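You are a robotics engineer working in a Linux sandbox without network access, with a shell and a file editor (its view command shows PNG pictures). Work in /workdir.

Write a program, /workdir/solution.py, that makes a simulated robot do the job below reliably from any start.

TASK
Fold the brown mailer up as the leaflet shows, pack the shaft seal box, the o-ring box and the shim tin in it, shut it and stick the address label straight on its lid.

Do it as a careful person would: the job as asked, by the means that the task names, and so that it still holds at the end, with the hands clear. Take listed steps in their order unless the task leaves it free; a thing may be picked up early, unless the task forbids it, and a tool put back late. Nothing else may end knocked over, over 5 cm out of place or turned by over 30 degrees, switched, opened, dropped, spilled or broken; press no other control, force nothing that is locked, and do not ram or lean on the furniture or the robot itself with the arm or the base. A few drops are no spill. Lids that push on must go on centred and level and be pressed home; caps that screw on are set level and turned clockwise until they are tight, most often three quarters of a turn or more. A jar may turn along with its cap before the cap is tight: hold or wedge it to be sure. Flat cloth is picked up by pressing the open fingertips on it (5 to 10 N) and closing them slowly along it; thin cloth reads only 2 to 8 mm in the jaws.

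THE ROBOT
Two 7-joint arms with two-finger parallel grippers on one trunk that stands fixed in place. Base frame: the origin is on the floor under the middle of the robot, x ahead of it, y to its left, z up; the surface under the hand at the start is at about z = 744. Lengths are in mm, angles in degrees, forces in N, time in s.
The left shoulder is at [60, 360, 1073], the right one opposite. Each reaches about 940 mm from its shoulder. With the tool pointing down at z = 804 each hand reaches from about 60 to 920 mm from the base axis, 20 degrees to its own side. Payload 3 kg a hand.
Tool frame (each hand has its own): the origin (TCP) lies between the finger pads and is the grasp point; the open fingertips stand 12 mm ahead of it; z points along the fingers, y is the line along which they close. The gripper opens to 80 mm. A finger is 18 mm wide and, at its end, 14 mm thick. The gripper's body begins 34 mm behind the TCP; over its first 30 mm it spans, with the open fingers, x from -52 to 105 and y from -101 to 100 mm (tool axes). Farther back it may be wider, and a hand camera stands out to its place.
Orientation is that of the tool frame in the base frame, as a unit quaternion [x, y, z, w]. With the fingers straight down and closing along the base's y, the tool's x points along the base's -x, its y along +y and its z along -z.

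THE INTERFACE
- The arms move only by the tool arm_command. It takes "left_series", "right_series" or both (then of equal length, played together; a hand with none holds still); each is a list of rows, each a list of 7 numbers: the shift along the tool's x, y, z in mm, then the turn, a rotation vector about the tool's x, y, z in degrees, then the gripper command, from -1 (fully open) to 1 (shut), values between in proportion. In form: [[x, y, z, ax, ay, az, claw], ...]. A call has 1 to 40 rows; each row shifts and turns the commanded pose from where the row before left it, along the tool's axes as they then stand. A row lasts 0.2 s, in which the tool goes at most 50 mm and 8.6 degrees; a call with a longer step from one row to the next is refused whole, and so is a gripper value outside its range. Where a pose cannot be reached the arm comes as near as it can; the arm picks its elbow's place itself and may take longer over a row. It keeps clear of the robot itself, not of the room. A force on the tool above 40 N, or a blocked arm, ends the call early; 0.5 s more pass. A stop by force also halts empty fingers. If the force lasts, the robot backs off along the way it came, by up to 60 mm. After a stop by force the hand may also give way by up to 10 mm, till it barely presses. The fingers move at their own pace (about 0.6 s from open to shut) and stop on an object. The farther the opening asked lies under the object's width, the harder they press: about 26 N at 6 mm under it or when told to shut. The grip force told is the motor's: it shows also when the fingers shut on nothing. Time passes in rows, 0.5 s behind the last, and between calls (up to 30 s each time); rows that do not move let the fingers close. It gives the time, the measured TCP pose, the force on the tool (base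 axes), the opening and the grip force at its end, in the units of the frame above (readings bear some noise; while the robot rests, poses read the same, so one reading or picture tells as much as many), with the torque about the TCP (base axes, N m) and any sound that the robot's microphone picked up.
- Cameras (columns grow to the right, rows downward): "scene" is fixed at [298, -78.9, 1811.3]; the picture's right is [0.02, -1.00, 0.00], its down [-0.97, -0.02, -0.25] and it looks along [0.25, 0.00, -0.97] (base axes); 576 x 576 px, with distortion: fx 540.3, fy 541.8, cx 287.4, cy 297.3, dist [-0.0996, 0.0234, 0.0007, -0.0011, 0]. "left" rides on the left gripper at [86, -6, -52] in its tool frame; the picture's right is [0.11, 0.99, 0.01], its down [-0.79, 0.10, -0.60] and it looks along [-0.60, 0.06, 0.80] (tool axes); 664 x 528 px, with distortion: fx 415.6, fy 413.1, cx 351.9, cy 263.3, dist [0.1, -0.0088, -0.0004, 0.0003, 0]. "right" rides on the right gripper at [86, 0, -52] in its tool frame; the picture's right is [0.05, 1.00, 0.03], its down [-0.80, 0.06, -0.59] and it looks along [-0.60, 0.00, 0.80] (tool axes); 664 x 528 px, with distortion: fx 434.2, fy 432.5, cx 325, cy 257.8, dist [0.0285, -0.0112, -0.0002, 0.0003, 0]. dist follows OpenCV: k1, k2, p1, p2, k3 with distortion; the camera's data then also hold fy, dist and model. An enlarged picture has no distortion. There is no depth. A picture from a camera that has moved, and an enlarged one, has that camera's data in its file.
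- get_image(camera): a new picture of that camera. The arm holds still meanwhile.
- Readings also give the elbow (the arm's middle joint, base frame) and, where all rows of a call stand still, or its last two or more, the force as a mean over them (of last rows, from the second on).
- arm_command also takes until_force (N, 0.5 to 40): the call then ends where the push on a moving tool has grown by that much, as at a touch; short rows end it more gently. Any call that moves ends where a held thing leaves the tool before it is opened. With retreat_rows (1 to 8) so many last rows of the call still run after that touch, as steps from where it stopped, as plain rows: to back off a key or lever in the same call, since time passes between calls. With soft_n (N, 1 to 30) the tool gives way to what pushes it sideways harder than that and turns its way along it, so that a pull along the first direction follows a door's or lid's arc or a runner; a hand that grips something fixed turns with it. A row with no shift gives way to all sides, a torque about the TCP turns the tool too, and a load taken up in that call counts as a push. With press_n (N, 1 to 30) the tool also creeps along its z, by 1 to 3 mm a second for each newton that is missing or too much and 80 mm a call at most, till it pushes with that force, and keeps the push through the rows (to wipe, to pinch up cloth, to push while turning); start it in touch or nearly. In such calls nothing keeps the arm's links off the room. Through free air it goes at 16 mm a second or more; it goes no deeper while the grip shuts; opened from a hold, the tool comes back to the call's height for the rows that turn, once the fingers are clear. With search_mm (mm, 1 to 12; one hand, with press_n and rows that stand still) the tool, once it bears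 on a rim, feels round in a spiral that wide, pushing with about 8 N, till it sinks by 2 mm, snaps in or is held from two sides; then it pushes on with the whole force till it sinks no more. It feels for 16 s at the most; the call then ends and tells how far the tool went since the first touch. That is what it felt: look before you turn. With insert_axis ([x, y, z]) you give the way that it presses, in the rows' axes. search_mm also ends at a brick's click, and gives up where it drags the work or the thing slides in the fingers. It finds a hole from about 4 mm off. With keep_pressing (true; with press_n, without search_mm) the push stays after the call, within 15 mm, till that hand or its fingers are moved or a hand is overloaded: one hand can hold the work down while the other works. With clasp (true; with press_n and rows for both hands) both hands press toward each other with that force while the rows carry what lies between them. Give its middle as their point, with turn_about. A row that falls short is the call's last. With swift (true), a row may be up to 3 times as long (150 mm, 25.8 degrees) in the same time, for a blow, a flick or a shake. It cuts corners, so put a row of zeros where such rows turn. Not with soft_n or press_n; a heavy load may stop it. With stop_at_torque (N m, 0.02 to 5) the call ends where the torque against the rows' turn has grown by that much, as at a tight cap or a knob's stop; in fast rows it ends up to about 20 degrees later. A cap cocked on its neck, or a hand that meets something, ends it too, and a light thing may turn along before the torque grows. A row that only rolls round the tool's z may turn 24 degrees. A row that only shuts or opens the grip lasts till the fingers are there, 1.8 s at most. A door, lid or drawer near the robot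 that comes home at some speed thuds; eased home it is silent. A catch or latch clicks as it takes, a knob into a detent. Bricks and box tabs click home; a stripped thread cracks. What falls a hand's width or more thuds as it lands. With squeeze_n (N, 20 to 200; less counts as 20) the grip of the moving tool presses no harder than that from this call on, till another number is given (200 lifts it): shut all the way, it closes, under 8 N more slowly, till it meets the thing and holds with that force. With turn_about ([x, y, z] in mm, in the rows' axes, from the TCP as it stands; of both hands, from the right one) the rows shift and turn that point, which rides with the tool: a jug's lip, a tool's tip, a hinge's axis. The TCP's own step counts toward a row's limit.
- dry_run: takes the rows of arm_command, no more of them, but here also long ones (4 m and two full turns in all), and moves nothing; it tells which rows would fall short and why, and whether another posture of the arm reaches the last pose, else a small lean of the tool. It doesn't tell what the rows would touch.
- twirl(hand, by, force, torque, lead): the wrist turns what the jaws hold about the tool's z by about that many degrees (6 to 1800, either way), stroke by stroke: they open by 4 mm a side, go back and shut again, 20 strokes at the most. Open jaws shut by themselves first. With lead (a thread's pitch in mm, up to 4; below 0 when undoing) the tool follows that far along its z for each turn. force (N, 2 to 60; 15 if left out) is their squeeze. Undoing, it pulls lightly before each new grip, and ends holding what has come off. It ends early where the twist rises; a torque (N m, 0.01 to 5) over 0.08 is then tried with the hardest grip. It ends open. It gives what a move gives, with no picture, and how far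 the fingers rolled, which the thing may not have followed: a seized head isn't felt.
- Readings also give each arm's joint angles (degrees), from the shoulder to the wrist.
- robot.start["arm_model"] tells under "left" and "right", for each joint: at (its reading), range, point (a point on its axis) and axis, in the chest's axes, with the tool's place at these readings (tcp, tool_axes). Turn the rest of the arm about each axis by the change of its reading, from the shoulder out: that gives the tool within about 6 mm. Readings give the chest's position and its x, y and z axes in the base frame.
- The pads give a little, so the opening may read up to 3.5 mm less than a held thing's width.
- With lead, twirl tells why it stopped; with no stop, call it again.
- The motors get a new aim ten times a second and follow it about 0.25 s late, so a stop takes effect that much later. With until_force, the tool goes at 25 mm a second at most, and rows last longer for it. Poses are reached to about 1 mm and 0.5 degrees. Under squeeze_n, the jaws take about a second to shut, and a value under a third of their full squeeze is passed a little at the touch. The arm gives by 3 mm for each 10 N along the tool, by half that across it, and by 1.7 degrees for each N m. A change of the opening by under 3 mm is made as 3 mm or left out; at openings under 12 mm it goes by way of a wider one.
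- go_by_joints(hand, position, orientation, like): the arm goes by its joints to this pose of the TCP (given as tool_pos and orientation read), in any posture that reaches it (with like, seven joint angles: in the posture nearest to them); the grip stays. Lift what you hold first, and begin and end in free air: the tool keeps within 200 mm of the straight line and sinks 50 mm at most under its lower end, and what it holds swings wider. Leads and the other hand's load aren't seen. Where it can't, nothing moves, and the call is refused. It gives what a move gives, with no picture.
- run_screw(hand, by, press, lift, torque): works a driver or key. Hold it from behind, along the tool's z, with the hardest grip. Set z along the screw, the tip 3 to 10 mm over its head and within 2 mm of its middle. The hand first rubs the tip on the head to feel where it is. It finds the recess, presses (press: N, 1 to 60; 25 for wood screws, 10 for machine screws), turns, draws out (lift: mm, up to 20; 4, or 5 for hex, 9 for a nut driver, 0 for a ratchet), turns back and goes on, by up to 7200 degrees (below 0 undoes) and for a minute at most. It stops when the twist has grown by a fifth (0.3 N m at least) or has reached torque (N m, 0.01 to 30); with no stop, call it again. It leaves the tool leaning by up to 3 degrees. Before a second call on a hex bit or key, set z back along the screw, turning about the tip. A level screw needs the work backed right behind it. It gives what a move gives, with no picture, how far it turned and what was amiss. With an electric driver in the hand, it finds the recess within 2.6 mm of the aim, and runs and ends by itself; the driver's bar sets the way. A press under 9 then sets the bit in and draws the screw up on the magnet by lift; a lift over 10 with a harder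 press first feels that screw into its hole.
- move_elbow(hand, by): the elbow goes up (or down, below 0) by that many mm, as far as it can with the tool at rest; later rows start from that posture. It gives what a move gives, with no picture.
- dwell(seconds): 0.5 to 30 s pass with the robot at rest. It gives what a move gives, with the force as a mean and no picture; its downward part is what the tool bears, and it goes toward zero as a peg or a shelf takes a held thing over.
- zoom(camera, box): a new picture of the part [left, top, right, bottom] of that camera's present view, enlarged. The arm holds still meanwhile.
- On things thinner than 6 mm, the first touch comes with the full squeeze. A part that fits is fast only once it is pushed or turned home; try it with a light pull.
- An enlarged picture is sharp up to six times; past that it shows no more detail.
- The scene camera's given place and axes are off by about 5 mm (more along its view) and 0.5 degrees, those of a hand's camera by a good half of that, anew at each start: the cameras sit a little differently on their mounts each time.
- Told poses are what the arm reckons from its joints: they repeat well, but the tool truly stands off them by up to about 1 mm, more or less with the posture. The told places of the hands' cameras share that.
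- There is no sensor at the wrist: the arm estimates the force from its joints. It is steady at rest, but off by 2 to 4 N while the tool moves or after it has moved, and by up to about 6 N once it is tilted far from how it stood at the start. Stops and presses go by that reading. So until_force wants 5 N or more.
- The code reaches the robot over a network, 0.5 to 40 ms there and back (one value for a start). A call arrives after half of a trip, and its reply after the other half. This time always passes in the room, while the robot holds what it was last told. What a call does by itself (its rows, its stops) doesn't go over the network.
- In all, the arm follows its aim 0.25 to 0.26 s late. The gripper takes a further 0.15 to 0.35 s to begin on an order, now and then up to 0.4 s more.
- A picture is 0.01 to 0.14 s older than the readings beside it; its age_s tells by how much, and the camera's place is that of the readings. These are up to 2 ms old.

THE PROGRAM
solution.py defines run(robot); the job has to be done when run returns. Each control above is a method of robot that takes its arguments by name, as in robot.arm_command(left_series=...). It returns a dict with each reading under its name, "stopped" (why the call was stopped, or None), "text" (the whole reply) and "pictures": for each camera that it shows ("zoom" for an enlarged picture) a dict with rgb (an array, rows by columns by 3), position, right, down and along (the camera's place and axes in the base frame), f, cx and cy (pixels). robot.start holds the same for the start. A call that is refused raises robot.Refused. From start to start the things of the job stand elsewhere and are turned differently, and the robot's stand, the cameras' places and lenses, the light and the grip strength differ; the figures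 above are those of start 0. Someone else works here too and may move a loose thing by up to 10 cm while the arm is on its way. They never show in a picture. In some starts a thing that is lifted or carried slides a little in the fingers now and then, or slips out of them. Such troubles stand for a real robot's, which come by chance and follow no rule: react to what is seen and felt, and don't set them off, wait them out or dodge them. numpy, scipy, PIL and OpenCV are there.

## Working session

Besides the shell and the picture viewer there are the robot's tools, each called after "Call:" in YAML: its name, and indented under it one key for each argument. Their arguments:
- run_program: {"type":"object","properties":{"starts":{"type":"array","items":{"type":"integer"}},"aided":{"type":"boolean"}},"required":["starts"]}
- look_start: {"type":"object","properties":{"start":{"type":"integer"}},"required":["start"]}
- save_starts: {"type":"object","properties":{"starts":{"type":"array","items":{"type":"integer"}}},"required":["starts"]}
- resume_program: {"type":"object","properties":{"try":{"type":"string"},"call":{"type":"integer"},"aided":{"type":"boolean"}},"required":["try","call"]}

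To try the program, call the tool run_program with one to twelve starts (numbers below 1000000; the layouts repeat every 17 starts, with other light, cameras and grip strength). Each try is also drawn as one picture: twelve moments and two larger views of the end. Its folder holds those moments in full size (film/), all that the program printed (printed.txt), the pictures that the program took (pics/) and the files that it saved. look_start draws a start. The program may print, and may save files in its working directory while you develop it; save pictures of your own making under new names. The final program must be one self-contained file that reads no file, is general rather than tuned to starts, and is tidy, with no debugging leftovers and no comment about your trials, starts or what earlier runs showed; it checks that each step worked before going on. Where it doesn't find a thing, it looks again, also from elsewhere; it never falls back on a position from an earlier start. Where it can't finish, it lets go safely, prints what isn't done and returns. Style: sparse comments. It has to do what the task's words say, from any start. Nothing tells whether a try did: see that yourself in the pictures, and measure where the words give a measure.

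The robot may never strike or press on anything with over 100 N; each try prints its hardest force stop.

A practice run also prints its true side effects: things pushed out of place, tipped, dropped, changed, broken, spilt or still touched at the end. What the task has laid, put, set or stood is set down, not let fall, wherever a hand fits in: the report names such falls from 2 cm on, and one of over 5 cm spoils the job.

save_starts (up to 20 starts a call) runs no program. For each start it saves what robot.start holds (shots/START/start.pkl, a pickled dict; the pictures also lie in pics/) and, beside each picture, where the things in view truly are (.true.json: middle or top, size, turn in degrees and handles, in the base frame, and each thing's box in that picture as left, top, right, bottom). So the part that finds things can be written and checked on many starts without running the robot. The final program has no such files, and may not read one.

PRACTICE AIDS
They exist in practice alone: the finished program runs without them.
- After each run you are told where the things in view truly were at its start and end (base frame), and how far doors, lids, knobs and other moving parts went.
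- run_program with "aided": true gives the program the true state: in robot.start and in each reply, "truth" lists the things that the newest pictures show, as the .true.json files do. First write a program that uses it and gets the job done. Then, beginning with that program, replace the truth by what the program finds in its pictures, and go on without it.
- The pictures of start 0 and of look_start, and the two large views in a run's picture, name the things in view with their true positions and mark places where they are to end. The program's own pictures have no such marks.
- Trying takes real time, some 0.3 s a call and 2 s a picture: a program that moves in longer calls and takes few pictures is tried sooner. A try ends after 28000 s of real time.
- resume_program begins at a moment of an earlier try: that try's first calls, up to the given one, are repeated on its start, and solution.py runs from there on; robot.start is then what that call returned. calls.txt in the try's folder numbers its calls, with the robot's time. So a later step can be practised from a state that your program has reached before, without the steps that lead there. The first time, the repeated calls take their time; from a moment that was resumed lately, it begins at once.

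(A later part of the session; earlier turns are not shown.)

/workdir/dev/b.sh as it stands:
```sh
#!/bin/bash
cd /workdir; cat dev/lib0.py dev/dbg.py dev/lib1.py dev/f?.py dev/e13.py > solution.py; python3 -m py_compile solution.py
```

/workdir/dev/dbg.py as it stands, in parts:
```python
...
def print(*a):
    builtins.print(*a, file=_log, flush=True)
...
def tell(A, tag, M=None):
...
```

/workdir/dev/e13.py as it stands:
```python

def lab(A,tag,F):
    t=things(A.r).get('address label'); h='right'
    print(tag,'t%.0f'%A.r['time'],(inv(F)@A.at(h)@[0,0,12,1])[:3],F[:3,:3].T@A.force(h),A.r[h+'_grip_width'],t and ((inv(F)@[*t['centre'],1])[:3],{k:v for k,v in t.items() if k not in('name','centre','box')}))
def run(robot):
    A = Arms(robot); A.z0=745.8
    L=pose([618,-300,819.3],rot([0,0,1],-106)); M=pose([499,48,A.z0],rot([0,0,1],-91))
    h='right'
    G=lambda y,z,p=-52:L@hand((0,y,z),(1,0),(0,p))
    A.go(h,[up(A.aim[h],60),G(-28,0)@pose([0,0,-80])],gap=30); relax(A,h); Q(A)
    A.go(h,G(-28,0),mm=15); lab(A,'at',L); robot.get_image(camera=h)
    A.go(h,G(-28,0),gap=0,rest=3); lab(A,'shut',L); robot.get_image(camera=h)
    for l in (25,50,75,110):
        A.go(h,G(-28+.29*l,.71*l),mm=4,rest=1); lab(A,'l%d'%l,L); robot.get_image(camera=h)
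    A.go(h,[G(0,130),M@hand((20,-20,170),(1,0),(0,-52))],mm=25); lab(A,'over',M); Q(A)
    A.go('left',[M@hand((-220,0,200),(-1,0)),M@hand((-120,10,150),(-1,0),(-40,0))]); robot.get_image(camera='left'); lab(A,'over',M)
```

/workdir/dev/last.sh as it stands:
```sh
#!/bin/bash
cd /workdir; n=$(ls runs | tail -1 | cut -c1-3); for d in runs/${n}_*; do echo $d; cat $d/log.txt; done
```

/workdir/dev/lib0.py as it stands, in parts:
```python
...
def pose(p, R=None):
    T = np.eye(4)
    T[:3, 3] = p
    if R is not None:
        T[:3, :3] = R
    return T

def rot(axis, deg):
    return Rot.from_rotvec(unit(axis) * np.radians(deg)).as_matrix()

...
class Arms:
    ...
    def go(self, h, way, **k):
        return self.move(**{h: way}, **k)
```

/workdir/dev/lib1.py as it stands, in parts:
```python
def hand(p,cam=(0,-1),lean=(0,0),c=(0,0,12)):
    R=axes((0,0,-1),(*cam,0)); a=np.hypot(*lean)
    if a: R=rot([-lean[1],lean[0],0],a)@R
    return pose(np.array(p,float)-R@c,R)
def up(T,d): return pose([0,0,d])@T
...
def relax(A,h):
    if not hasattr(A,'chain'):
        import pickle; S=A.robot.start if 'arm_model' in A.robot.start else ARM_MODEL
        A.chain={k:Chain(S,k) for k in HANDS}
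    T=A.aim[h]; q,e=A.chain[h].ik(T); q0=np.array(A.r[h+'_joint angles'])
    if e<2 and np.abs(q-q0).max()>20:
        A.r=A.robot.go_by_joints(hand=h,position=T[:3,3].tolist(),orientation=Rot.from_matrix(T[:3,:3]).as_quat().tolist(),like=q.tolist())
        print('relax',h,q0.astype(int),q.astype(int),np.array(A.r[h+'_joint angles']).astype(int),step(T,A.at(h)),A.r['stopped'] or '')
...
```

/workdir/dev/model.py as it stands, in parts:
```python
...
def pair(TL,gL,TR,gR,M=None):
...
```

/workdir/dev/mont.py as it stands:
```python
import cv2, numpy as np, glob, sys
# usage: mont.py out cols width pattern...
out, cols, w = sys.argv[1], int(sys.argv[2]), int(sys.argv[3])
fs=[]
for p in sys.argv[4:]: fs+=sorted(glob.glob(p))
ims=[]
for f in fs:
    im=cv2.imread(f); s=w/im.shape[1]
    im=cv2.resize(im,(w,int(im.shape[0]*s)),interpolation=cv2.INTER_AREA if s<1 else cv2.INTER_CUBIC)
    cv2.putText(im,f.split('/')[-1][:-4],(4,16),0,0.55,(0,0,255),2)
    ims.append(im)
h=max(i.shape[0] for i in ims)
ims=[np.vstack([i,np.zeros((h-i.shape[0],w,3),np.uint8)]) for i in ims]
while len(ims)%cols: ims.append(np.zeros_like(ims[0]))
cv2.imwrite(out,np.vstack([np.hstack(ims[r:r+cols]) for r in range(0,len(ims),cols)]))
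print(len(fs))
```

Call:
resume_program:
  try: "059_start14"
  call: 250
  aided: true

```text
start 14: the program ran to its end; ended at 577 s after 17 calls; force stops 0; side effects: so label is still touched; picture: runs/061_start14/film.png
truly, at the start (base frame, mm): brown mailer middle [509.0, -57.0, 746.0], turned -81.0 degrees; shaft seal box middle [648.0, 323.0, 754.0], turned 12.0 degrees; brown mailer inside top [512.0, -56.0, 747.0], turned -81.0 degrees; o-ring box middle [796.0, 110.0, 752.0], turned 170.0 degrees; shim tin middle [636.0, 228.0, 753.0], turned 161.0 degrees; address label middle [618.0, -300.0, 819.0], turned -106.0 degrees; label feeder middle [656.0, -311.0, 782.0], turned -106.0 degrees; brown mailer right inner wall middle [539.0, -249.0, 746.0], turned to 0.0 degrees (shut 90.0, open 0.0); brown mailer right wall top middle [533.0, -215.0, 746.0], turned to 0.0 degrees (shut 90.0, open 0.0); brown mailer right outer wall middle [528.0, -180.0, 746.0], turned to -0.0 degrees (shut 90.0, open 0.0); brown mailer right back ear middle [615.0, -158.0, 746.0], turned to 0.0 degrees (shut 90.0, open 0.0); brown mailer right front ear middle [439.0, -186.0, 746.0], turned to -0.0 degrees (shut 90.0, open 0.0); brown mailer right lid wing middle [703.0, -133.0, 746.0], turned to 0.0 degrees (shut 90.0, open 0.0); brown mailer back wall middle [598.0, -43.0, 746.0], turned to -0.0 degrees (shut 90.0, open 0.0); brown mailer left inner wall middle [478.0, 135.0, 746.0], turned to 0.0 degrees (shut 90.0, open 0.0); brown mailer front wall middle [419.0, -71.0, 746.0], turned to 0.0 degrees (shut 90.0, open 0.0)
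truly, at the end (base frame, mm): brown mailer middle [499.0, 48.0, 746.0], turned -91.0 degrees; address label middle [501.0, 27.0, 894.0], turned -91.0 degrees; brown mailer left wall top middle [500.0, 138.0, 809.0], turned to 90.2 degrees (shut 90.0, open 0.0); brown mailer lid middle [500.0, 48.0, 806.0], turned to 91.5 degrees (shut 90.0, open 0.0); brown mailer left lid wing middle [501.0, 131.0, 783.0], turned to 89.1 degrees (shut 90.0, open 0.0); brown mailer left outer wall middle [500.0, 142.0, 778.0], turned to 89.6 degrees (shut 90.0, open 0.0); brown mailer left inner wall middle [500.0, 135.0, 778.0], turned to 89.2 degrees (shut 90.0, open 0.0); brown mailer right wall top middle [497.0, -42.0, 809.0], turned to 79.9 degrees (shut 90.0, open 0.0); brown mailer left front ear middle [467.0, 139.0, 776.0], turned to 89.5 degrees (shut 90.0, open 0.0); brown mailer front wall middle [440.0, 49.0, 777.0], turned to 89.4 degrees (shut 90.0, open 0.0); brown mailer tuck flap middle [443.0, 49.0, 776.0], turned to 88.1 degrees (shut 90.0, open 0.0); brown mailer right lid wing middle [499.0, -33.0, 783.0], turned to 91.1 degrees (shut 90.0, open 0.0); brown mailer right inner wall middle [497.0, -38.0, 779.0], turned to 99.3 degrees (shut 90.0, open 0.0); brown mailer right outer wall middle [497.0, -45.0, 778.0], turned to 89.6 degrees (shut 90.0, open 0.0); brown mailer back wall middle [557.0, 47.0, 777.0], turned to 90.8 degrees (shut 90.0, open 0.0); label feeder middle [657.0, -311.0, 782.0], turned -106.0 degrees
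truly, parts that move: brown mailer right inner wall turns from 90 (shut) to 0 (open) degrees: 0 at the start, 0 to 99.3 on the way, 99.3 at the end; brown mailer right wall top turns from 90 (shut) to 0 (open) degrees: 0 at the start, 0 to 79.9 on the way, 79.9 at the end; brown mailer right outer wall turns from 90 (shut) to 0 (open) degrees: -0 at the start, -0 to 89.6 on the way, 89.6 at the end; brown mailer right back ear turns from 90 (shut) to 0 (open) degrees: 0 at the start, 0 to 0 on the way, 0 at the end; brown mailer right front ear turns from 90 (shut) to 0 (open) degrees: -0 at the start, -0 to 89.5 on the way, 89.5 at the end; brown mailer right lid wing turns from 90 (shut) to 0 (open) degrees: 0 at the start, 0 to 91.1 on the way, 91.1 at the end; brown mailer back wall turns from 90 (shut) to 0 (open) degrees: -0 at the start, -0 to 90.8 on the way, 90.8 at the end; brown mailer left inner wall turns from 90 (shut) to 0 (open) degrees: 0 at the start, 0 to 89.2 on the way, 89.2 at the end
```

```bash
cd /workdir && dev/last.sh; python3 dev/mont.py tmp/a.png 4 400 runs/061_start14/pics/*.png
```

```text
runs/061_start14
relax right [ -37    8   50  149 -131   36   61] [  -7    6   20  149 -131   33   64] [  -7    6   20  149 -132   33   64] (array([-0.2,  0.2, -0. ]), array([-0. , -0.2,  0.1])) 
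   q [  0 -13  18 170   5  13  13] [  -7    6   21  149 -132   33   65]
at t560 [ -0.3 -28.3  -0.5] [-2.1 -0.4 -2.7] 29.6 (array([ 0. ,  0. , -0.3]), {'size': [60.0, 85.0, 0.0], 'yaw': -106.0, 'tilt': 0, 'foot_top_z': [819.0, 820.0]})
shut t561 [ -0.4 -28.2   9.1] [ 0.7 -6.3 22.1] 0.4 (array([-0.6,  1.9,  7.7]), {'size': [60.0, 85.0, 0.0], 'yaw': -106.0, 'tilt': 0, 'foot_top_z': [819.0, 835.0]})
l25 t563 [  0.2 -21.3  17.6] [-2.3 -0.6 -1. ] 0.0 (array([ 0.7,  8.5, 12.7]), {'size': [60.0, 85.0, 0.0], 'yaw': -106.0, 'tilt': 15, 'foot_top_z': [819.0, 844.0]})
l50 t565 [  0.  -13.5  35.3] [-1.2 -3.3 -1.6] 0.0 (array([-0. , 14.6, 21.7]), {'size': [60.0, 85.0, 0.0], 'yaw': -106.0, 'tilt': 29, 'foot_top_z': [819.0, 862.0]})
l75 t567 [-0.2 -6.2 53. ] [-2.1 -2.5 -2.2] 0.0 (array([-0.6, 16.5, 31.7]), {'size': [60.0, 85.0, 0.0], 'yaw': -106.0, 'tilt': 43, 'foot_top_z': [823.0, 880.0]})
l110 t569 [ 0.1  4.2 77.6] [-1.2 -1.1 -1.9] 0.0 (array([ 0.5, 27.2, 56.7]), {'size': [60.0, 85.0, 0.0], 'yaw': -106.0, 'tilt': 43, 'foot_top_z': [848.0, 905.0]})
over t573 [ 20.2 -19.7 169.1] [-0.5 -1.9 -1.4] 0.0 (array([ 20. ,   2.3, 147.2]), {'size': [60.0, 85.0, 0.0], 'yaw': -91.0, 'tilt': 44, 'foot_top_z': [864.0, 922.0]})
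   q [  0 -13  18 170   5  13  13] [ 15  14  35 134 -99  45  42]
over t577 [ 20.4 -20.1 169.5] [-1.6 -1.3 -2.1] 0.0 (array([ 20. ,   2.3, 148.2]), {'size': [60.0, 85.0, 0.0], 'yaw': -91.0, 'tilt': 43, 'foot_top_z': [865.0, 923.0]})
7
```

View /workdir/tmp/a.png

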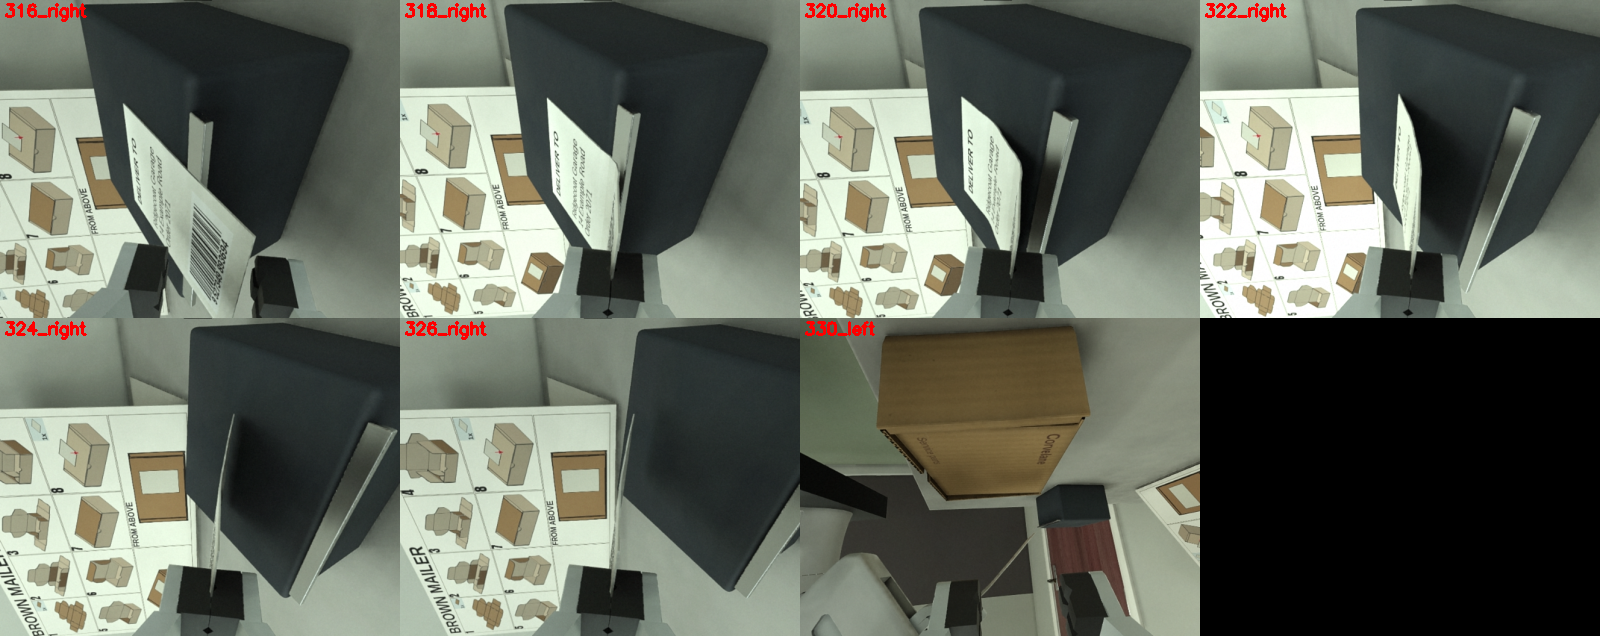

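```bash
cd /workdir && python3 - <<'E'
s=open('dev/e13.py').read()
i=s.index("    A.go(h,[up(A.aim[h],60),G(-28,0)")
s=s[:i]+'''    A.go(h,[up(A.aim[h],60),G(-28,7)@pose([0,0,-80])],gap=46); relax(A,h)
    A.go(h,G(-28,7),mm=15); lab(A,'at',L)
    for g in (25,12,0): A.go(h,G(-28,7),gap=g,rest=3); lab(A,'shut',L)
    A.go(h,G(-28+.29*90,.71*90),mm=5,rest=1); lab(A,'off',L)
    A.go(h,[G(0,130),M@hand((20,-7,170),(1,0),(0,-52))],mm=25)
    A.go('left',[M@hand((-220,0,200),(-1,0)),M@hand((-70,0,90),(-1,0),(-30,0))]); lab(A,'over',M)
    P=lambda l:M@hand((20,-27+.29*l,64.5+.71*l),(1,0),(0,-52))
    A.go(h,up(P(71),6),mm=20)
    for l in (68,45,21):
        A.go(h,P(l),mm=4,rest=1); lab(A,'l%d'%l,M); robot.get_image(camera='left')
    T=P(21)@pose([0,5,0])
    T=P(21)@pose([0,5*np.sign(P(21)[2,1]),0])
    A.go(h,T,gap=12,rest=3); lab(A,'open',M); robot.get_image(camera='left')
    for d in (8,16,30):
        A.go(h,pose(-d*M[:3,1])@T,mm=3,rest=1); lab(A,'d%d'%d,M); robot.get_image(camera='left')
    A.go(h,up(A.aim[h],60)); robot.get_image(camera='left')
'''
open('dev/e13.py','w').write(s)
E
dev/b.sh
```

```text
(no output)
```

Call:
resume_program:
  try: "059_start14"
  call: 250
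  aided: true

```text
start 14: the program ran to its end; ended at 564 s after 6 calls; force stops 1, the hardest at 40 N; side effects: so label is still touched; picture: runs/062_start14/film.png
truly, at the start (base frame, mm): brown mailer middle [509.0, -57.0, 746.0], turned -81.0 degrees; shaft seal box middle [648.0, 323.0, 754.0], turned 12.0 degrees; brown mailer inside top [512.0, -56.0, 747.0], turned -81.0 degrees; o-ring box middle [796.0, 110.0, 752.0], turned 170.0 degrees; shim tin middle [636.0, 228.0, 753.0], turned 161.0 degrees; address label middle [618.0, -300.0, 819.0], turned -106.0 degrees; label feeder middle [656.0, -311.0, 782.0], turned -106.0 degrees; brown mailer right inner wall middle [539.0, -249.0, 746.0], turned to 0.0 degrees (shut 90.0, open 0.0); brown mailer right wall top middle [533.0, -215.0, 746.0], turned to 0.0 degrees (shut 90.0, open 0.0); brown mailer right outer wall middle [528.0, -180.0, 746.0], turned to -0.0 degrees (shut 90.0, open 0.0); brown mailer right back ear middle [615.0, -158.0, 746.0], turned to 0.0 degrees (shut 90.0, open 0.0); brown mailer right front ear middle [439.0, -186.0, 746.0], turned to -0.0 degrees (shut 90.0, open 0.0); brown mailer right lid wing middle [703.0, -133.0, 746.0], turned to 0.0 degrees (shut 90.0, open 0.0); brown mailer back wall middle [598.0, -43.0, 746.0], turned to -0.0 degrees (shut 90.0, open 0.0); brown mailer left inner wall middle [478.0, 135.0, 746.0], turned to 0.0 degrees (shut 90.0, open 0.0); brown mailer front wall middle [419.0, -71.0, 746.0], turned to 0.0 degrees (shut 90.0, open 0.0)
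truly, at the end (base frame, mm): brown mailer middle [499.0, 48.0, 746.0], turned -91.0 degrees; address label middle [620.0, -300.0, 828.0], turned -106.0 degrees; label feeder middle [656.0, -311.0, 782.0], turned -106.0 degrees; brown mailer left wall top middle [500.0, 138.0, 809.0], turned to 90.2 degrees (shut 90.0, open 0.0); brown mailer left front ear middle [467.0, 139.0, 776.0], turned to 89.5 degrees (shut 90.0, open 0.0); brown mailer left outer wall middle [500.0, 142.0, 778.0], turned to 89.6 degrees (shut 90.0, open 0.0); brown mailer left inner wall middle [500.0, 135.0, 778.0], turned to 89.2 degrees (shut 90.0, open 0.0); brown mailer left lid wing middle [501.0, 131.0, 783.0], turned to 89.1 degrees (shut 90.0, open 0.0); brown mailer front wall middle [440.0, 49.0, 777.0], turned to 89.4 degrees (shut 90.0, open 0.0); brown mailer tuck flap middle [443.0, 49.0, 776.0], turned to 88.1 degrees (shut 90.0, open 0.0); brown mailer lid middle [500.0, 48.0, 806.0], turned to 91.5 degrees (shut 90.0, open 0.0); brown mailer right wall top middle [497.0, -42.0, 809.0], turned to 79.9 degrees (shut 90.0, open 0.0); brown mailer right outer wall middle [497.0, -45.0, 778.0], turned to 89.6 degrees (shut 90.0, open 0.0); brown mailer right inner wall middle [497.0, -38.0, 779.0], turned to 99.3 degrees (shut 90.0, open 0.0); brown mailer back wall middle [557.0, 47.0, 777.0], turned to 90.8 degrees (shut 90.0, open 0.0); mailer leaflet middle [944.0, -130.0, 877.0], turned -99.0 degrees
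truly, parts that move: brown mailer right inner wall turns from 90 (shut) to 0 (open) degrees: 0 at the start, 0 to 99.3 on the way, 99.3 at the end; brown mailer right wall top turns from 90 (shut) to 0 (open) degrees: 0 at the start, 0 to 79.9 on the way, 79.9 at the end; brown mailer right outer wall turns from 90 (shut) to 0 (open) degrees: -0 at the start, -0 to 89.6 on the way, 89.6 at the end; brown mailer right back ear turns from 90 (shut) to 0 (open) degrees: 0 at the start, 0 to 0 on the way, 0 at the end; brown mailer right front ear turns from 90 (shut) to 0 (open) degrees: -0 at the start, -0 to 89.5 on the way, 89.5 at the end; brown mailer right lid wing turns from 90 (shut) to 0 (open) degrees: 0 at the start, 0 to 91.1 on the way, 91.1 at the end; brown mailer back wall turns from 90 (shut) to 0 (open) degrees: -0 at the start, -0 to 90.8 on the way, 90.8 at the end; brown mailer left inner wall turns from 90 (shut) to 0 (open) degrees: 0 at the start, 0 to 89.2 on the way, 89.2 at the end
```

```bash
cd /workdir && dev/last.sh | sed "s/'size.*'yaw'//; s/array//"; python3 dev/mont.py tmp/a.png 4 400 runs/062_start14/pics/*.png
```

```text
runs/062_start14
relax right [ -39    7   53  150 -130   35   60] [  -6    4   20  149 -130   32   63] [  -6    4   20  149 -131   32   63] (([-0.5, -0. , -0.6]), array([ 0.1, -0.1, -0.2])) 
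at t560 [  0.3 -28.5   6.8] [-1.5 -1.6 -2.7] 45.6 (([ 0. ,  0. , -0.3]), {: -106.0, 'tilt': 0, 'foot_top_z': [819.0, 820.0]})
shut t562 [  0.3 -28.6   6.9] [-1.8 -1.8 -2.4] 24.8 (([0. , 0. , 1.7]), {: -106.0, 'tilt': 0, 'foot_top_z': [819.0, 823.0]})
shut t563 [  0.2 -29.1   7.1] [-1.3 -2.9 -1.7] 12.0 (([0. , 0. , 4.7]), {: -106.0, 'tilt': 0, 'foot_top_z': [819.0, 830.0]})
STOP stopped in row 2 (right hand): the force on the tool passed its limit at 40 N (the readings are from after the stop); the commanded pose is now the measured oneTraceback (most recent call last):
  File "/workdir/dev/mont.py", line 12, in <module>
    h=max(i.shape[0] for i in ims)
ValueError: max() iterable argument is empty
```

View /workdir/tmp/a.png

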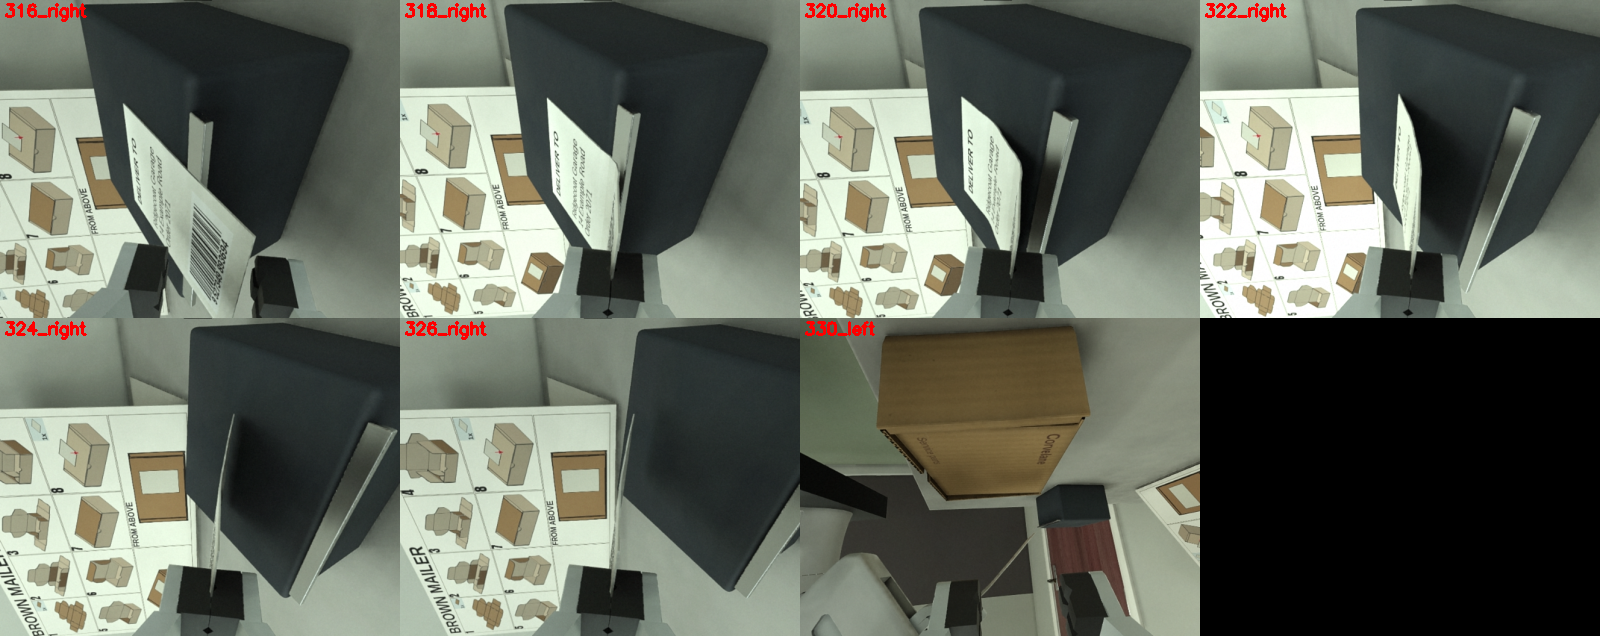

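```bash
cd /workdir && python3 - <<'E'
s=open('dev/e13.py').read()
s=s.replace("for g in (25,12,0): A.go(h,G(-28,7),gap=g,rest=3); lab(A,'shut',L)","for g,y,z in ((12,-28,7),(12,-23,14),(0,-23,14)): A.go(h,G(y,z),gap=g,mm=4,rest=3); lab(A,'shut',L)")
s=s.replace("G(-28+.29*90,.71*90)","G(-29+.29*90,.71*90)")
open('dev/e13.py','w').write(s)
E
dev/b.sh; rm tmp/a.png
```

```text
(no output)
```

Call:
resume_program:
  try: "059_start14"
  call: 250
  aided: true

```text
start 14: the program ran to its end; ended at 589 s after 26 calls; force stops 0; side effects: so label is still touched; picture: runs/063_start14/film.png
truly, at the start (base frame, mm): brown mailer middle [509.0, -57.0, 746.0], turned -81.0 degrees; shaft seal box middle [648.0, 323.0, 754.0], turned 12.0 degrees; brown mailer inside top [512.0, -56.0, 747.0], turned -81.0 degrees; o-ring box middle [796.0, 110.0, 752.0], turned 170.0 degrees; shim tin middle [636.0, 228.0, 753.0], turned 161.0 degrees; address label middle [618.0, -300.0, 819.0], turned -106.0 degrees; label feeder middle [656.0, -311.0, 782.0], turned -106.0 degrees; brown mailer right inner wall middle [539.0, -249.0, 746.0], turned to 0.0 degrees (shut 90.0, open 0.0); brown mailer right wall top middle [533.0, -215.0, 746.0], turned to 0.0 degrees (shut 90.0, open 0.0); brown mailer right outer wall middle [528.0, -180.0, 746.0], turned to -0.0 degrees (shut 90.0, open 0.0); brown mailer right back ear middle [615.0, -158.0, 746.0], turned to 0.0 degrees (shut 90.0, open 0.0); brown mailer right front ear middle [439.0, -186.0, 746.0], turned to -0.0 degrees (shut 90.0, open 0.0); brown mailer right lid wing middle [703.0, -133.0, 746.0], turned to 0.0 degrees (shut 90.0, open 0.0); brown mailer back wall middle [598.0,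 -43.0, 746.0], turned to -0.0 degrees (shut 90.0, open 0.0); brown mailer left inner wall middle [478.0, 135.0, 746.0], turned to 0.0 degrees (shut 90.0, open 0.0); brown mailer front wall middle [419.0, -71.0, 746.0], turned to 0.0 degrees (shut 90.0, open 0.0)
truly, at the end (base frame, mm): brown mailer middle [437.0, 43.0, 746.0], turned -115.0 degrees; address label middle [461.0, 18.0, 855.0], turned -119.0 degrees; brown mailer left wall top middle [475.0, 125.0, 809.0], turned to 90.2 degrees (shut 90.0, open 0.0); brown mailer left lid wing middle [468.0, 120.0, 801.0], turned to 88.7 degrees (shut 90.0, open 0.0); brown mailer left outer wall middle [476.0, 128.0, 778.0], turned to 89.6 degrees (shut 90.0, open 0.0); brown mailer lid middle [439.0, 42.0, 824.0], turned to 74.3 degrees (shut 90.0, open 0.0); brown mailer tuck flap middle [388.0, 66.0, 810.0], turned to 101.0 degrees (shut 90.0, open 0.0); brown mailer right wall top middle [399.0, -39.0, 809.0], turned to 79.9 degrees (shut 90.0, open 0.0); brown mailer back wall middle [490.0, 19.0, 777.0], turned to 90.7 degrees (shut 90.0, open 0.0); label feeder middle [657.0, -311.0, 782.0], turned -106.0 degrees
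truly, parts that move: brown mailer right inner wall turns from 90 (shut) to 0 (open) degrees: 0 at the start, 0 to 99.3 on the way, 99.3 at the end; brown mailer right wall top turns from 90 (shut) to 0 (open) degrees: 0 at the start, 0 to 79.9 on the way, 79.9 at the end; brown mailer right outer wall turns from 90 (shut) to 0 (open) degrees: -0 at the start, -0 to 89.6 on the way, 89.6 at the end; brown mailer right back ear turns from 90 (shut) to 0 (open) degrees: 0 at the start, 0 to 0 on the way, 0 at the end; brown mailer right front ear turns from 90 (shut) to 0 (open) degrees: -0 at the start, -0 to 89.5 on the way, 89.5 at the end; brown mailer right lid wing turns from 90 (shut) to 0 (open) degrees: 0 at the start, 0 to 91.1 on the way, 91.1 at the end; brown mailer back wall turns from 90 (shut) to 0 (open) degrees: -0 at the start, -0 to 90.8 on the way, 90.7 at the end; brown mailer left inner wall turns from 90 (shut) to 0 (open) degrees: 0 at the start, 0 to 89.2 on the way, 89.2 at the end
```

```bash
cd /workdir && dev/last.sh | sed "s/'size.*'yaw'//; s/array//"; python3 dev/mont.py tmp/a.png 4 400 runs/063_start14/pics/*.png
```

```text
runs/063_start14
relax right [ -39    7   52  150 -131   35   61] [  -6    4   20  149 -130   32   63] [  -7    4   21  149 -130   32   63] (([-0.5, -0. , -0.2]), array([-0.3,  0.1, -0.1])) 
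at t560 [  0.  -28.4   6.4] [-1.7 -1.3 -2.7] 45.6 (([ 0. ,  0. , -0.3]), {: -106.0, 'tilt': 0, 'foot_top_z': [819.0, 820.0]})
shut t562 [  0.  -28.4   6.5] [-1.3 -1.8 -2.5] 12.0 (([0. , 0. , 4.7]), {: -106.0, 'tilt': 0, 'foot_top_z': [819.0, 829.0]})
shut t563 [ -0.4 -23.3  14.1] [-1.  -0.8 -0.9] 12.0 (([-0.6,  1.9,  9.7]), {: -106.0, 'tilt': 0, 'foot_top_z': [820.0, 838.0]})
shut t565 [ -0.3 -23.4  14. ] [-2.7 -1.5 -1.6] 0.4 (([ 0.3,  6.3, 10.7]), {: -106.0, 'tilt': 8, 'foot_top_z': [819.0, 841.0]})
off t568 [ 0.3 -2.8 64.3] [ 0.5 -1.  -2. ] 0.4 (([-0.2, 18.7, 43.7]), {: -106.0, 'tilt': 43, 'foot_top_z': [834.0, 891.0]})
over t576 [ 20.1  -8.1 170.6] [-2.  -0.8 -0.8] 0.4 (([ 19.8,  14.3, 149.2]), {: -91.0, 'tilt': 43, 'foot_top_z': [867.0, 924.0]})
l68 t578 [ 20.3  -8.3 113.5] [-3.5 -0.9 -2.4] 0.4 (([19.8, 14.3, 92.2]), {: -91.0, 'tilt': 43, 'foot_top_z': [810.0, 867.0]})
l45 t580 [ 20.3 -14.4  97.3] [-1.9 -0.4 -2.2] 0.4 (([19.8, 13.3, 84.2]), {: -91.0, 'tilt': 27, 'foot_top_z': [810.0, 851.0]})
l21 t582 [ 20.2 -21.5  80.2] [-2.4 -1.1 -0.7] 0.4 (([19.9,  8.3, 76.2]), {: -91.0, 'tilt': 10, 'foot_top_z': [810.0, 833.0]})
open t583 [ 20.5 -19.1  83.5] [-2.2 -3.3 -1.8] 12.4 (([19.9,  8.3, 75.2]), {: -91.0, 'tilt': 15, 'foot_top_z': [810.0, 832.0]})
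d8 t585 [ 19.9 -26.1  83.7] [-2.5 -0.1 -1.7] 12.4 (([21. ,  1.4, 75.2]), {: -93.0, 'tilt': 20, 'foot_top_z': [810.0, 833.0]})
d16 t586 [ 20.6 -34.1  84.3] [-2.  -0.2 -2.7] 12.4 (([23.1, -6.6, 76.2]), {: -95.0, 'tilt': 19, 'foot_top_z': [810.0, 833.0]})
d30 t588 [ 20.1 -48.3  84.3] [-1.8 -0.5 -1.3] 12.4 (([ 25.4, -20.6,  76.2]), {: -99.0, 'tilt': 15, 'foot_top_z': [810.0, 833.0]})
8
```

View /workdir/tmp/a.png

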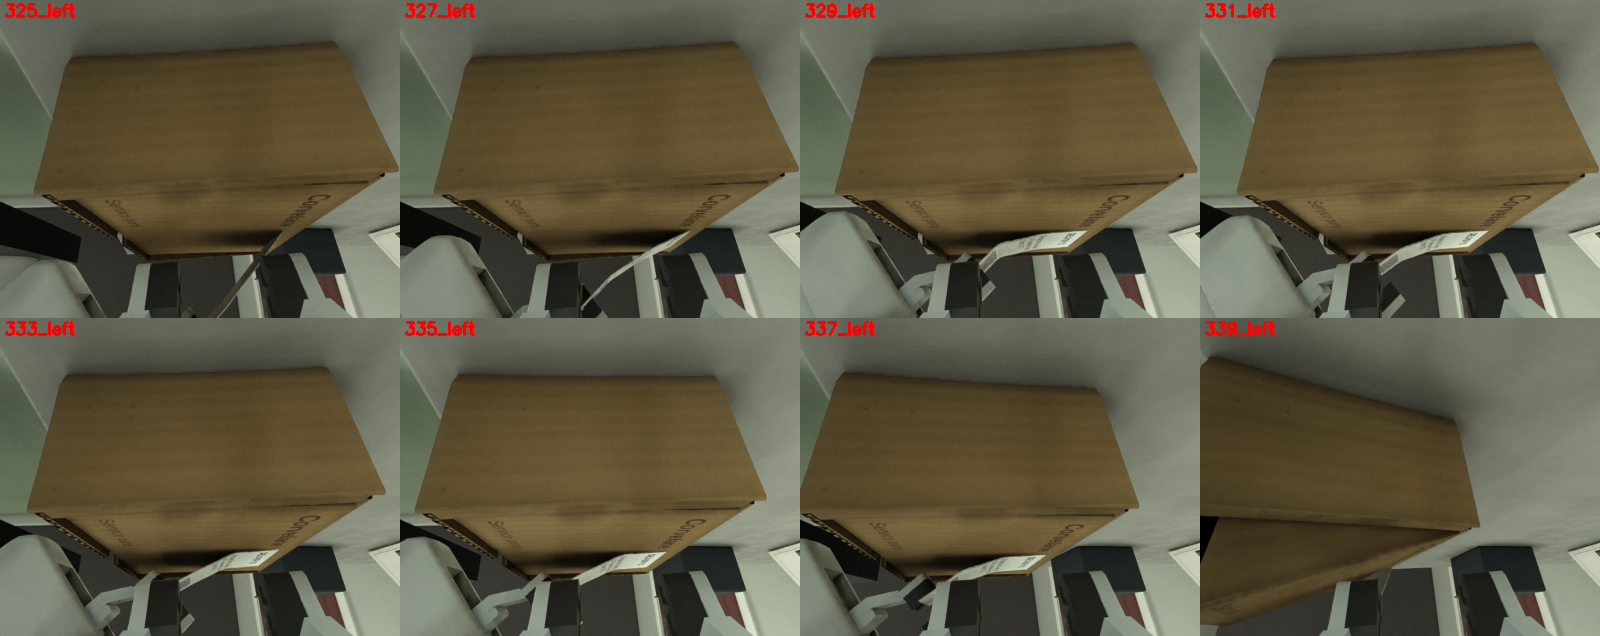

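```bash
cd /workdir && cat > tmp/t5.py <<'E'
import sys; sys.path.insert(0,'dev')
from model import *
M=pose([499,48,745.8],rot([0,0,1],-91))
R=hand((20,-27,80),(1,0),(0,-52))
for cam in ((-1,0),(-1,.5),(-1,1),(0,1)):
    for lean in ((-30,0),(-20,20),(-30,20),(-40,10)):
        print(cam,lean,pair(hand((15,22,64.5),cam,lean),0,R,12,M))
E
python3 tmp/t5.py; grep -n . runs/063_start14/calls.txt | tail -20 | head -9
```

```text
(-1, 0) (-30, 0) hands body/bbox=-20 arms=5 qL[  -4   31   37  130   40   13 -103] qR[  42   24    9  130 -107   43   57]
(-1, 0) (-20, 20) hands body/body=-15 arms=29 qL[ 12  32  18 116  25  46 -83] qR[  42   24    9  130 -107   43   57]
(-1, 0) (-30, 20) hands body/body=-4 arms=42 qL[  8  32  20 118  37  44 -96] qR[  42   24    9  130 -107   43   57]
(-1, 0) (-40, 10) hands body/bbox=-9 arms=38 qL[   6   30   22  124   59   35 -118] qR[  42   24    9  130 -107   43   57]
(-1, 0.5) (-30, 0) hands bbox/body=0 arms=12 qL[ -14   35   45  132   21   10 -115] qR[  42   24    9  130 -107   43   57]
(-1, 0.5) (-20, 20) hands body/bbox=2 arms=29 qL[  11   32   19  116   24   45 -109] qR[  42   24    9  130 -107   43   57]
(-1, 0.5) (-30, 20) hands body/bbox=10 arms=42 qL[   7   32   21  118   37   44 -122] qR[  42   24    9  130 -107   43   57]
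(-1, 0.5) (-40, 10) hands body/bbox=14 arms=38 qL[   5   30   23  124   58   35 -144] qR[  42   24    9  130 -107   43   57]
(-1, 1) (-30, 0) hands bbox/body=3 arms=14 qL[ -18   37   48  133   10    9 -125] qR[  42   24    9  130 -107   43   57]
(-1, 1) (-20, 20) hands bbox/body=17 arms=29 qL[  10   32   19  116   24   45 -127] qR[  42   24    9  130 -107   43   57]
(-1, 1) (-30, 20) hands bbox/body=23 arms=43 qL[   6   32   22  118   36   44 -140] qR[  42   24    9  130 -107   43   57]
(-1, 1) (-40, 10) hands bbox/f-=20 arms=38 qL[   3   31   26  124   57   34 -162] qR[  42   24    9  130 -107   43   57]
(0, 1) (-30, 0) hands body/body=-6 arms=21 qL[ -22   40   50  133   -6    9 -158] qR[  42   24    9  130 -107   43   57]
(0, 1) (-20, 20) hands bbox/body=15 arms=30 qL[   8   32   21  116   22   45 -171] qR[  42   24    9  130 -107   43   57]
(0, 1) (-30, 20) hands bbox/body=24 arms=43 qL[   4   33   24  118   34   43 -184] qR[  42   24    9  130 -107   43   57]
(0, 1) (-40, 10) hands body/body=14 arms=37 qL[ -28   46   54  128   17   21 -181] qR[  42   24    9  130 -107   43   57]
257:257 567.9 s arm_command
258:258 572.0 s arm_command
259:259 575.9 s arm_command
260:260 577.1 s arm_command
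261:261 578.4 s arm_command
262:262 578.4 s get_image
263:263 580.2 s arm_command
264:264 580.2 s get_image
265:265 581.9 s arm_command
```

```bash
cd /workdir && cp dev/e13.py dev/e14_label.py && python3 - <<'E'
s=open('dev/e13.py').read()
i=s.index("    A.go(h,[up(A.aim[h],60),G(-28,7)")
s=s[:i]+'''    P=lambda l:M@hand((20,-33+.29*l,64.5+.71*l),(1,0),(0,-52))
    H=M@hand((16,24,63.5),(-1,1),(-30,25),(9,0,12))
    A.go('left',[up(A.aim['left'],50),H@pose([0,0,-150])],gap=0); relax(A,'left')
    A.go(h,up(P(71),6),mm=20)
    for l in (68,21):
        A.go(h,P(l),mm=4,rest=1); lab(A,'l%d'%l,M)
    A.go('left',up(H,12),mm=25); A.go('left',up(H,-4),mm=4,rest=2); tell(A,'pin',M)
    T=P(21)@pose([0,5*np.sign(P(21)[2,1]),0])
    A.go(h,T,gap=12,rest=3); lab(A,'open',M); robot.get_image(camera=h)
    for d in (3,6,10,16,30):
        A.go(h,pose(-d*M[:3,1])@T,mm=3,rest=1); lab(A,'d%d'%d,M); robot.get_image(camera=h)
    A.go(h,[pose(-d*M[:3,1])@A.aim[h],M@hand((120,-60,130),(1,0),(10,-30))]); robot.get_image(camera=h); tell(A,'pin',M); lab(A,'away',M)
    for y in (10,-5,-20,-34):
        H=M@hand((20,y,63.5),(-1,1),(-10,10),(9,0,12))
        A.go('left',[up(A.aim['left'],14),up(H,10)],mm=15); A.go('left',up(H,-4),mm=4,rest=2); lab(A,'y%d'%y,M)
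    A.go('left',M@hand((20,-30,130),(0,1),(0,0))); robot.get_image(camera='left'); tell(A,'end',M); lab(A,'end',M)
'''
open('dev/e13.py','w').write(s)
E
dev/b.sh; rm tmp/a.png
```

```text
(no output)
```

Call:
resume_program:
  try: "063_start14"
  call: 259
  aided: true

```text
start 14: the program ran to its end; ended at 611 s after 31 calls; force stops 0; side effects: none; picture: runs/064_start14/film.png
truly, at the start (base frame, mm): brown mailer middle [509.0, -57.0, 746.0], turned -81.0 degrees; shaft seal box middle [648.0, 323.0, 754.0], turned 12.0 degrees; brown mailer inside top [512.0, -56.0, 747.0], turned -81.0 degrees; o-ring box middle [796.0, 110.0, 752.0], turned 170.0 degrees; shim tin middle [636.0, 228.0, 753.0], turned 161.0 degrees; address label middle [618.0, -300.0, 819.0], turned -106.0 degrees; label feeder middle [656.0, -311.0, 782.0], turned -106.0 degrees; brown mailer right inner wall middle [539.0, -249.0, 746.0], turned to 0.0 degrees (shut 90.0, open 0.0); brown mailer right wall top middle [533.0, -215.0, 746.0], turned to 0.0 degrees (shut 90.0, open 0.0); brown mailer right outer wall middle [528.0, -180.0, 746.0], turned to -0.0 degrees (shut 90.0, open 0.0); brown mailer right back ear middle [615.0, -158.0, 746.0], turned to 0.0 degrees (shut 90.0, open 0.0); brown mailer right front ear middle [439.0, -186.0, 746.0], turned to -0.0 degrees (shut 90.0, open 0.0); brown mailer right lid wing middle [703.0, -133.0, 746.0], turned to 0.0 degrees (shut 90.0, open 0.0); brown mailer back wall middle [598.0, -43.0, 746.0], turned to -0.0 degrees (shut 90.0, open 0.0); brown mailer left inner wall middle [478.0, 135.0, 746.0], turned to 0.0 degrees (shut 90.0, open 0.0); brown mailer front wall middle [419.0, -71.0, 746.0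], turned to 0.0 degrees (shut 90.0, open 0.0)
truly, at the end (base frame, mm): brown mailer middle [499.0, 48.0, 746.0], turned -91.0 degrees; address label middle [500.0, 27.0, 808.0], turned -91.0 degrees; brown mailer lid middle [500.0, 48.0, 806.0], turned to 91.5 degrees (shut 90.0, open 0.0); brown mailer right wall top middle [498.0, -42.0, 809.0], turned to 79.9 degrees (shut 90.0, open 0.0); brown mailer front wall middle [440.0, 49.0, 777.0], turned to 89.4 degrees (shut 90.0, open 0.0); brown mailer tuck flap middle [443.0, 49.0, 776.0], turned to 88.1 degrees (shut 90.0, open 0.0); brown mailer right lid wing middle [499.0, -34.0, 783.0], turned to 91.1 degrees (shut 90.0, open 0.0); brown mailer right inner wall middle [498.0, -39.0, 779.0], turned to 99.3 degrees (shut 90.0, open 0.0); brown mailer right outer wall middle [498.0, -46.0, 778.0], turned to 89.6 degrees (shut 90.0, open 0.0); brown mailer left wall top middle [501.0, 138.0, 809.0], turned to 90.2 degrees (shut 90.0, open 0.0); brown mailer back wall middle [558.0, 47.0, 777.0], turned to 90.8 degrees (shut 90.0, open 0.0); brown mailer left lid wing middle [502.0, 130.0, 783.0], turned to 89.1 degrees (shut 90.0, open 0.0); brown mailer left inner wall middle [501.0, 134.0, 778.0], turned to 89.2 degrees (shut 90.0, open 0.0); brown mailer left outer wall middle [501.0, 141.0, 778.0], turned to 89.6 degrees (shut 90.0, open 0.0); label feeder middle [657.0, -311.0, 782.0], turned -106.0 degrees
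truly, parts that move: brown mailer right inner wall turns from 90 (shut) to 0 (open) degrees: 0 at the start, 0 to 99.3 on the way, 99.3 at the end; brown mailer right wall top turns from 90 (shut) to 0 (open) degrees: 0 at the start, 0 to 79.9 on the way, 79.9 at the end; brown mailer right outer wall turns from 90 (shut) to 0 (open) degrees: -0 at the start, -0 to 89.6 on the way, 89.6 at the end; brown mailer right back ear turns from 90 (shut) to 0 (open) degrees: 0 at the start, 0 to 0 on the way, 0 at the end; brown mailer right front ear turns from 90 (shut) to 0 (open) degrees: -0 at the start, -0 to 89.5 on the way, 89.5 at the end; brown mailer right lid wing turns from 90 (shut) to 0 (open) degrees: 0 at the start, 0 to 91.1 on the way, 91.1 at the end; brown mailer back wall turns from 90 (shut) to 0 (open) degrees: -0 at the start, -0 to 90.8 on the way, 90.8 at the end; brown mailer left inner wall turns from 90 (shut) to 0 (open) degrees: 0 at the start, 0 to 89.2 on the way, 89.2 at the end
```

```bash
cd /workdir && dev/last.sh | sed "s/'size.*'yaw'//; s/array//"; python3 dev/mont.py tmp/a.png 4 400 runs/064_start14/pics/*.png
```

```text
runs/064_start14
relax left [  10   24    6  105   34   71 -137] [ -21   30   41  107   17   64 -126] [ -21   31   42  107   17   64 -126] (([ 0.2, -0.6,  0.5]), array([-0.1, -0.1, -0.1])) 
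l68 t582 [ 20.4 -13.1 113. ] [-1.6 -1.4 -1.3] 0.4 (([19.8,  9.3, 92.2]), {: -91.0, 'tilt': 43, 'foot_top_z': [810.0, 866.0]})
l21 t585 [ 20.8 -26.3  79.1] [-1.2 -0.9 -1.7] 0.4 (([19.9,  3.3, 75.2]), {: -91.0, 'tilt': 9, 'foot_top_z': [810.0, 833.0]})
pin t588 M[499 48 746] y-91 t0 | l[20.5 19.5 69.5] f[-4 -3 14] g0 r[20.7 -26.4 79.3] f[-1 -1 -2] g0 | F=89 B=91 lid=92 tuck=88 Lo=90 Lt=90 Li=89 Ro=90 Rt=80 Ri=99 eLF=90 eRF=90 wL=89 wR=91
open t590 [ 20.1 -23.7  83.1] [-1.9 -1.3 -1.7] 12.4 (([19.9,  3.3, 74.2]), {: -91.0, 'tilt': 18, 'foot_top_z': [809.0, 832.0]})
d3 t591 [ 20.4 -26.2  83.5] [-1.7 -0.9 -2.5] 12.4 (([20. ,  2.3, 74.2]), {: -91.0, 'tilt': 17, 'foot_top_z': [809.0, 831.0]})
d6 t592 [ 20.1 -29.7  83.7] [-1.1 -1.6 -3. ] 12.4 (([20. ,  2.3, 73.2]), {: -91.0, 'tilt': 15, 'foot_top_z': [809.0, 829.0]})
d10 t593 [ 20.1 -34.1  83.7] [-1.8  0.3 -2.5] 12.4 (([20. ,  2.3, 71.2]), {: -91.0, 'tilt': 13, 'foot_top_z': [809.0, 826.0]})
d16 t594 [ 20.5 -39.9  83.3] [-2.8 -0.6 -2. ] 12.4 (([20. ,  1.3, 67.2]), {: -91.0, 'tilt': 10, 'foot_top_z': [809.0, 818.0]})
d30 t596 [ 19.7 -53.7  83.5] [-2.3 -1.2 -0.8] 12.4 (([20. ,  1.3, 67.2]), {: -91.0, 'tilt': 10, 'foot_top_z': [809.0, 817.0]})
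pin t598 M[499 48 746] y-91 t0 | l[20.5 19.9 69.5] f[-4 -1 13] g0 r[119.9 -60.5 130.6] f[-2 -2 -1] g12 | F=89 B=91 lid=92 Lo=90 Lt=90 Li=89 Ro=90 Rt=80 Ri=99 eLF=90 eRF=90 wL=89 wR=91
away t598 [119.9 -60.5 130.6] [-1.7 -1.6 -1.3] 12.4 (([20. ,  1.3, 67.2]), {: -91.0, 'tilt': 9, 'foot_top_z': [809.0, 817.0]})
y10 t601 [120.1 -60.2 130.6] [-1.8  0.1 -1. ] 12.4 (([20. ,  0.3, 62.2]), {: -91.0, 'tilt': 2, 'foot_top_z': [806.0, 810.0]})
y-5 t604 [120.1 -60.2 130.5] [-1.6 -0.7 -0.9] 12.4 (([21. ,  0.4, 62.2]), {: -91.0, 'tilt': 2, 'foot_top_z': [806.0, 810.0]})
y-20 t607 [120.1 -60.1 130.5] [-1.7 -0.8 -0.9] 12.4 (([21. ,  0.4, 62.2]), {: -91.0, 'tilt': 2, 'foot_top_z': [806.0, 810.0]})
y-34 t610 [120.1 -60.1 130.5] [-1.1 -1.1 -1.2] 12.4 (([21. ,  1.4, 62.2]), {: -91.0, 'tilt': 2, 'foot_top_z': [806.0, 810.0]})
end t611 M[499 48 746] y-91 t0 | l[16.3 -27.6 128.5] f[-8 3 -3] g0 r[121.6 -60.3 132. ] f[5 -5 1] g12 | F=89 B=91 lid=92 tuck=88 Lo=90 Lt=90 Li=89 Ro=90 Rt=80 Ri=99 eLF=90 wL=89 wR=91
end t611 [121.6 -60.3 132. ] [ 5.4 -5.2  1. ] 12.4 (([21. ,  1.4, 62.2]), {: -91.0, 'tilt': 2, 'foot_top_z': [806.0, 810.0]})
8
```

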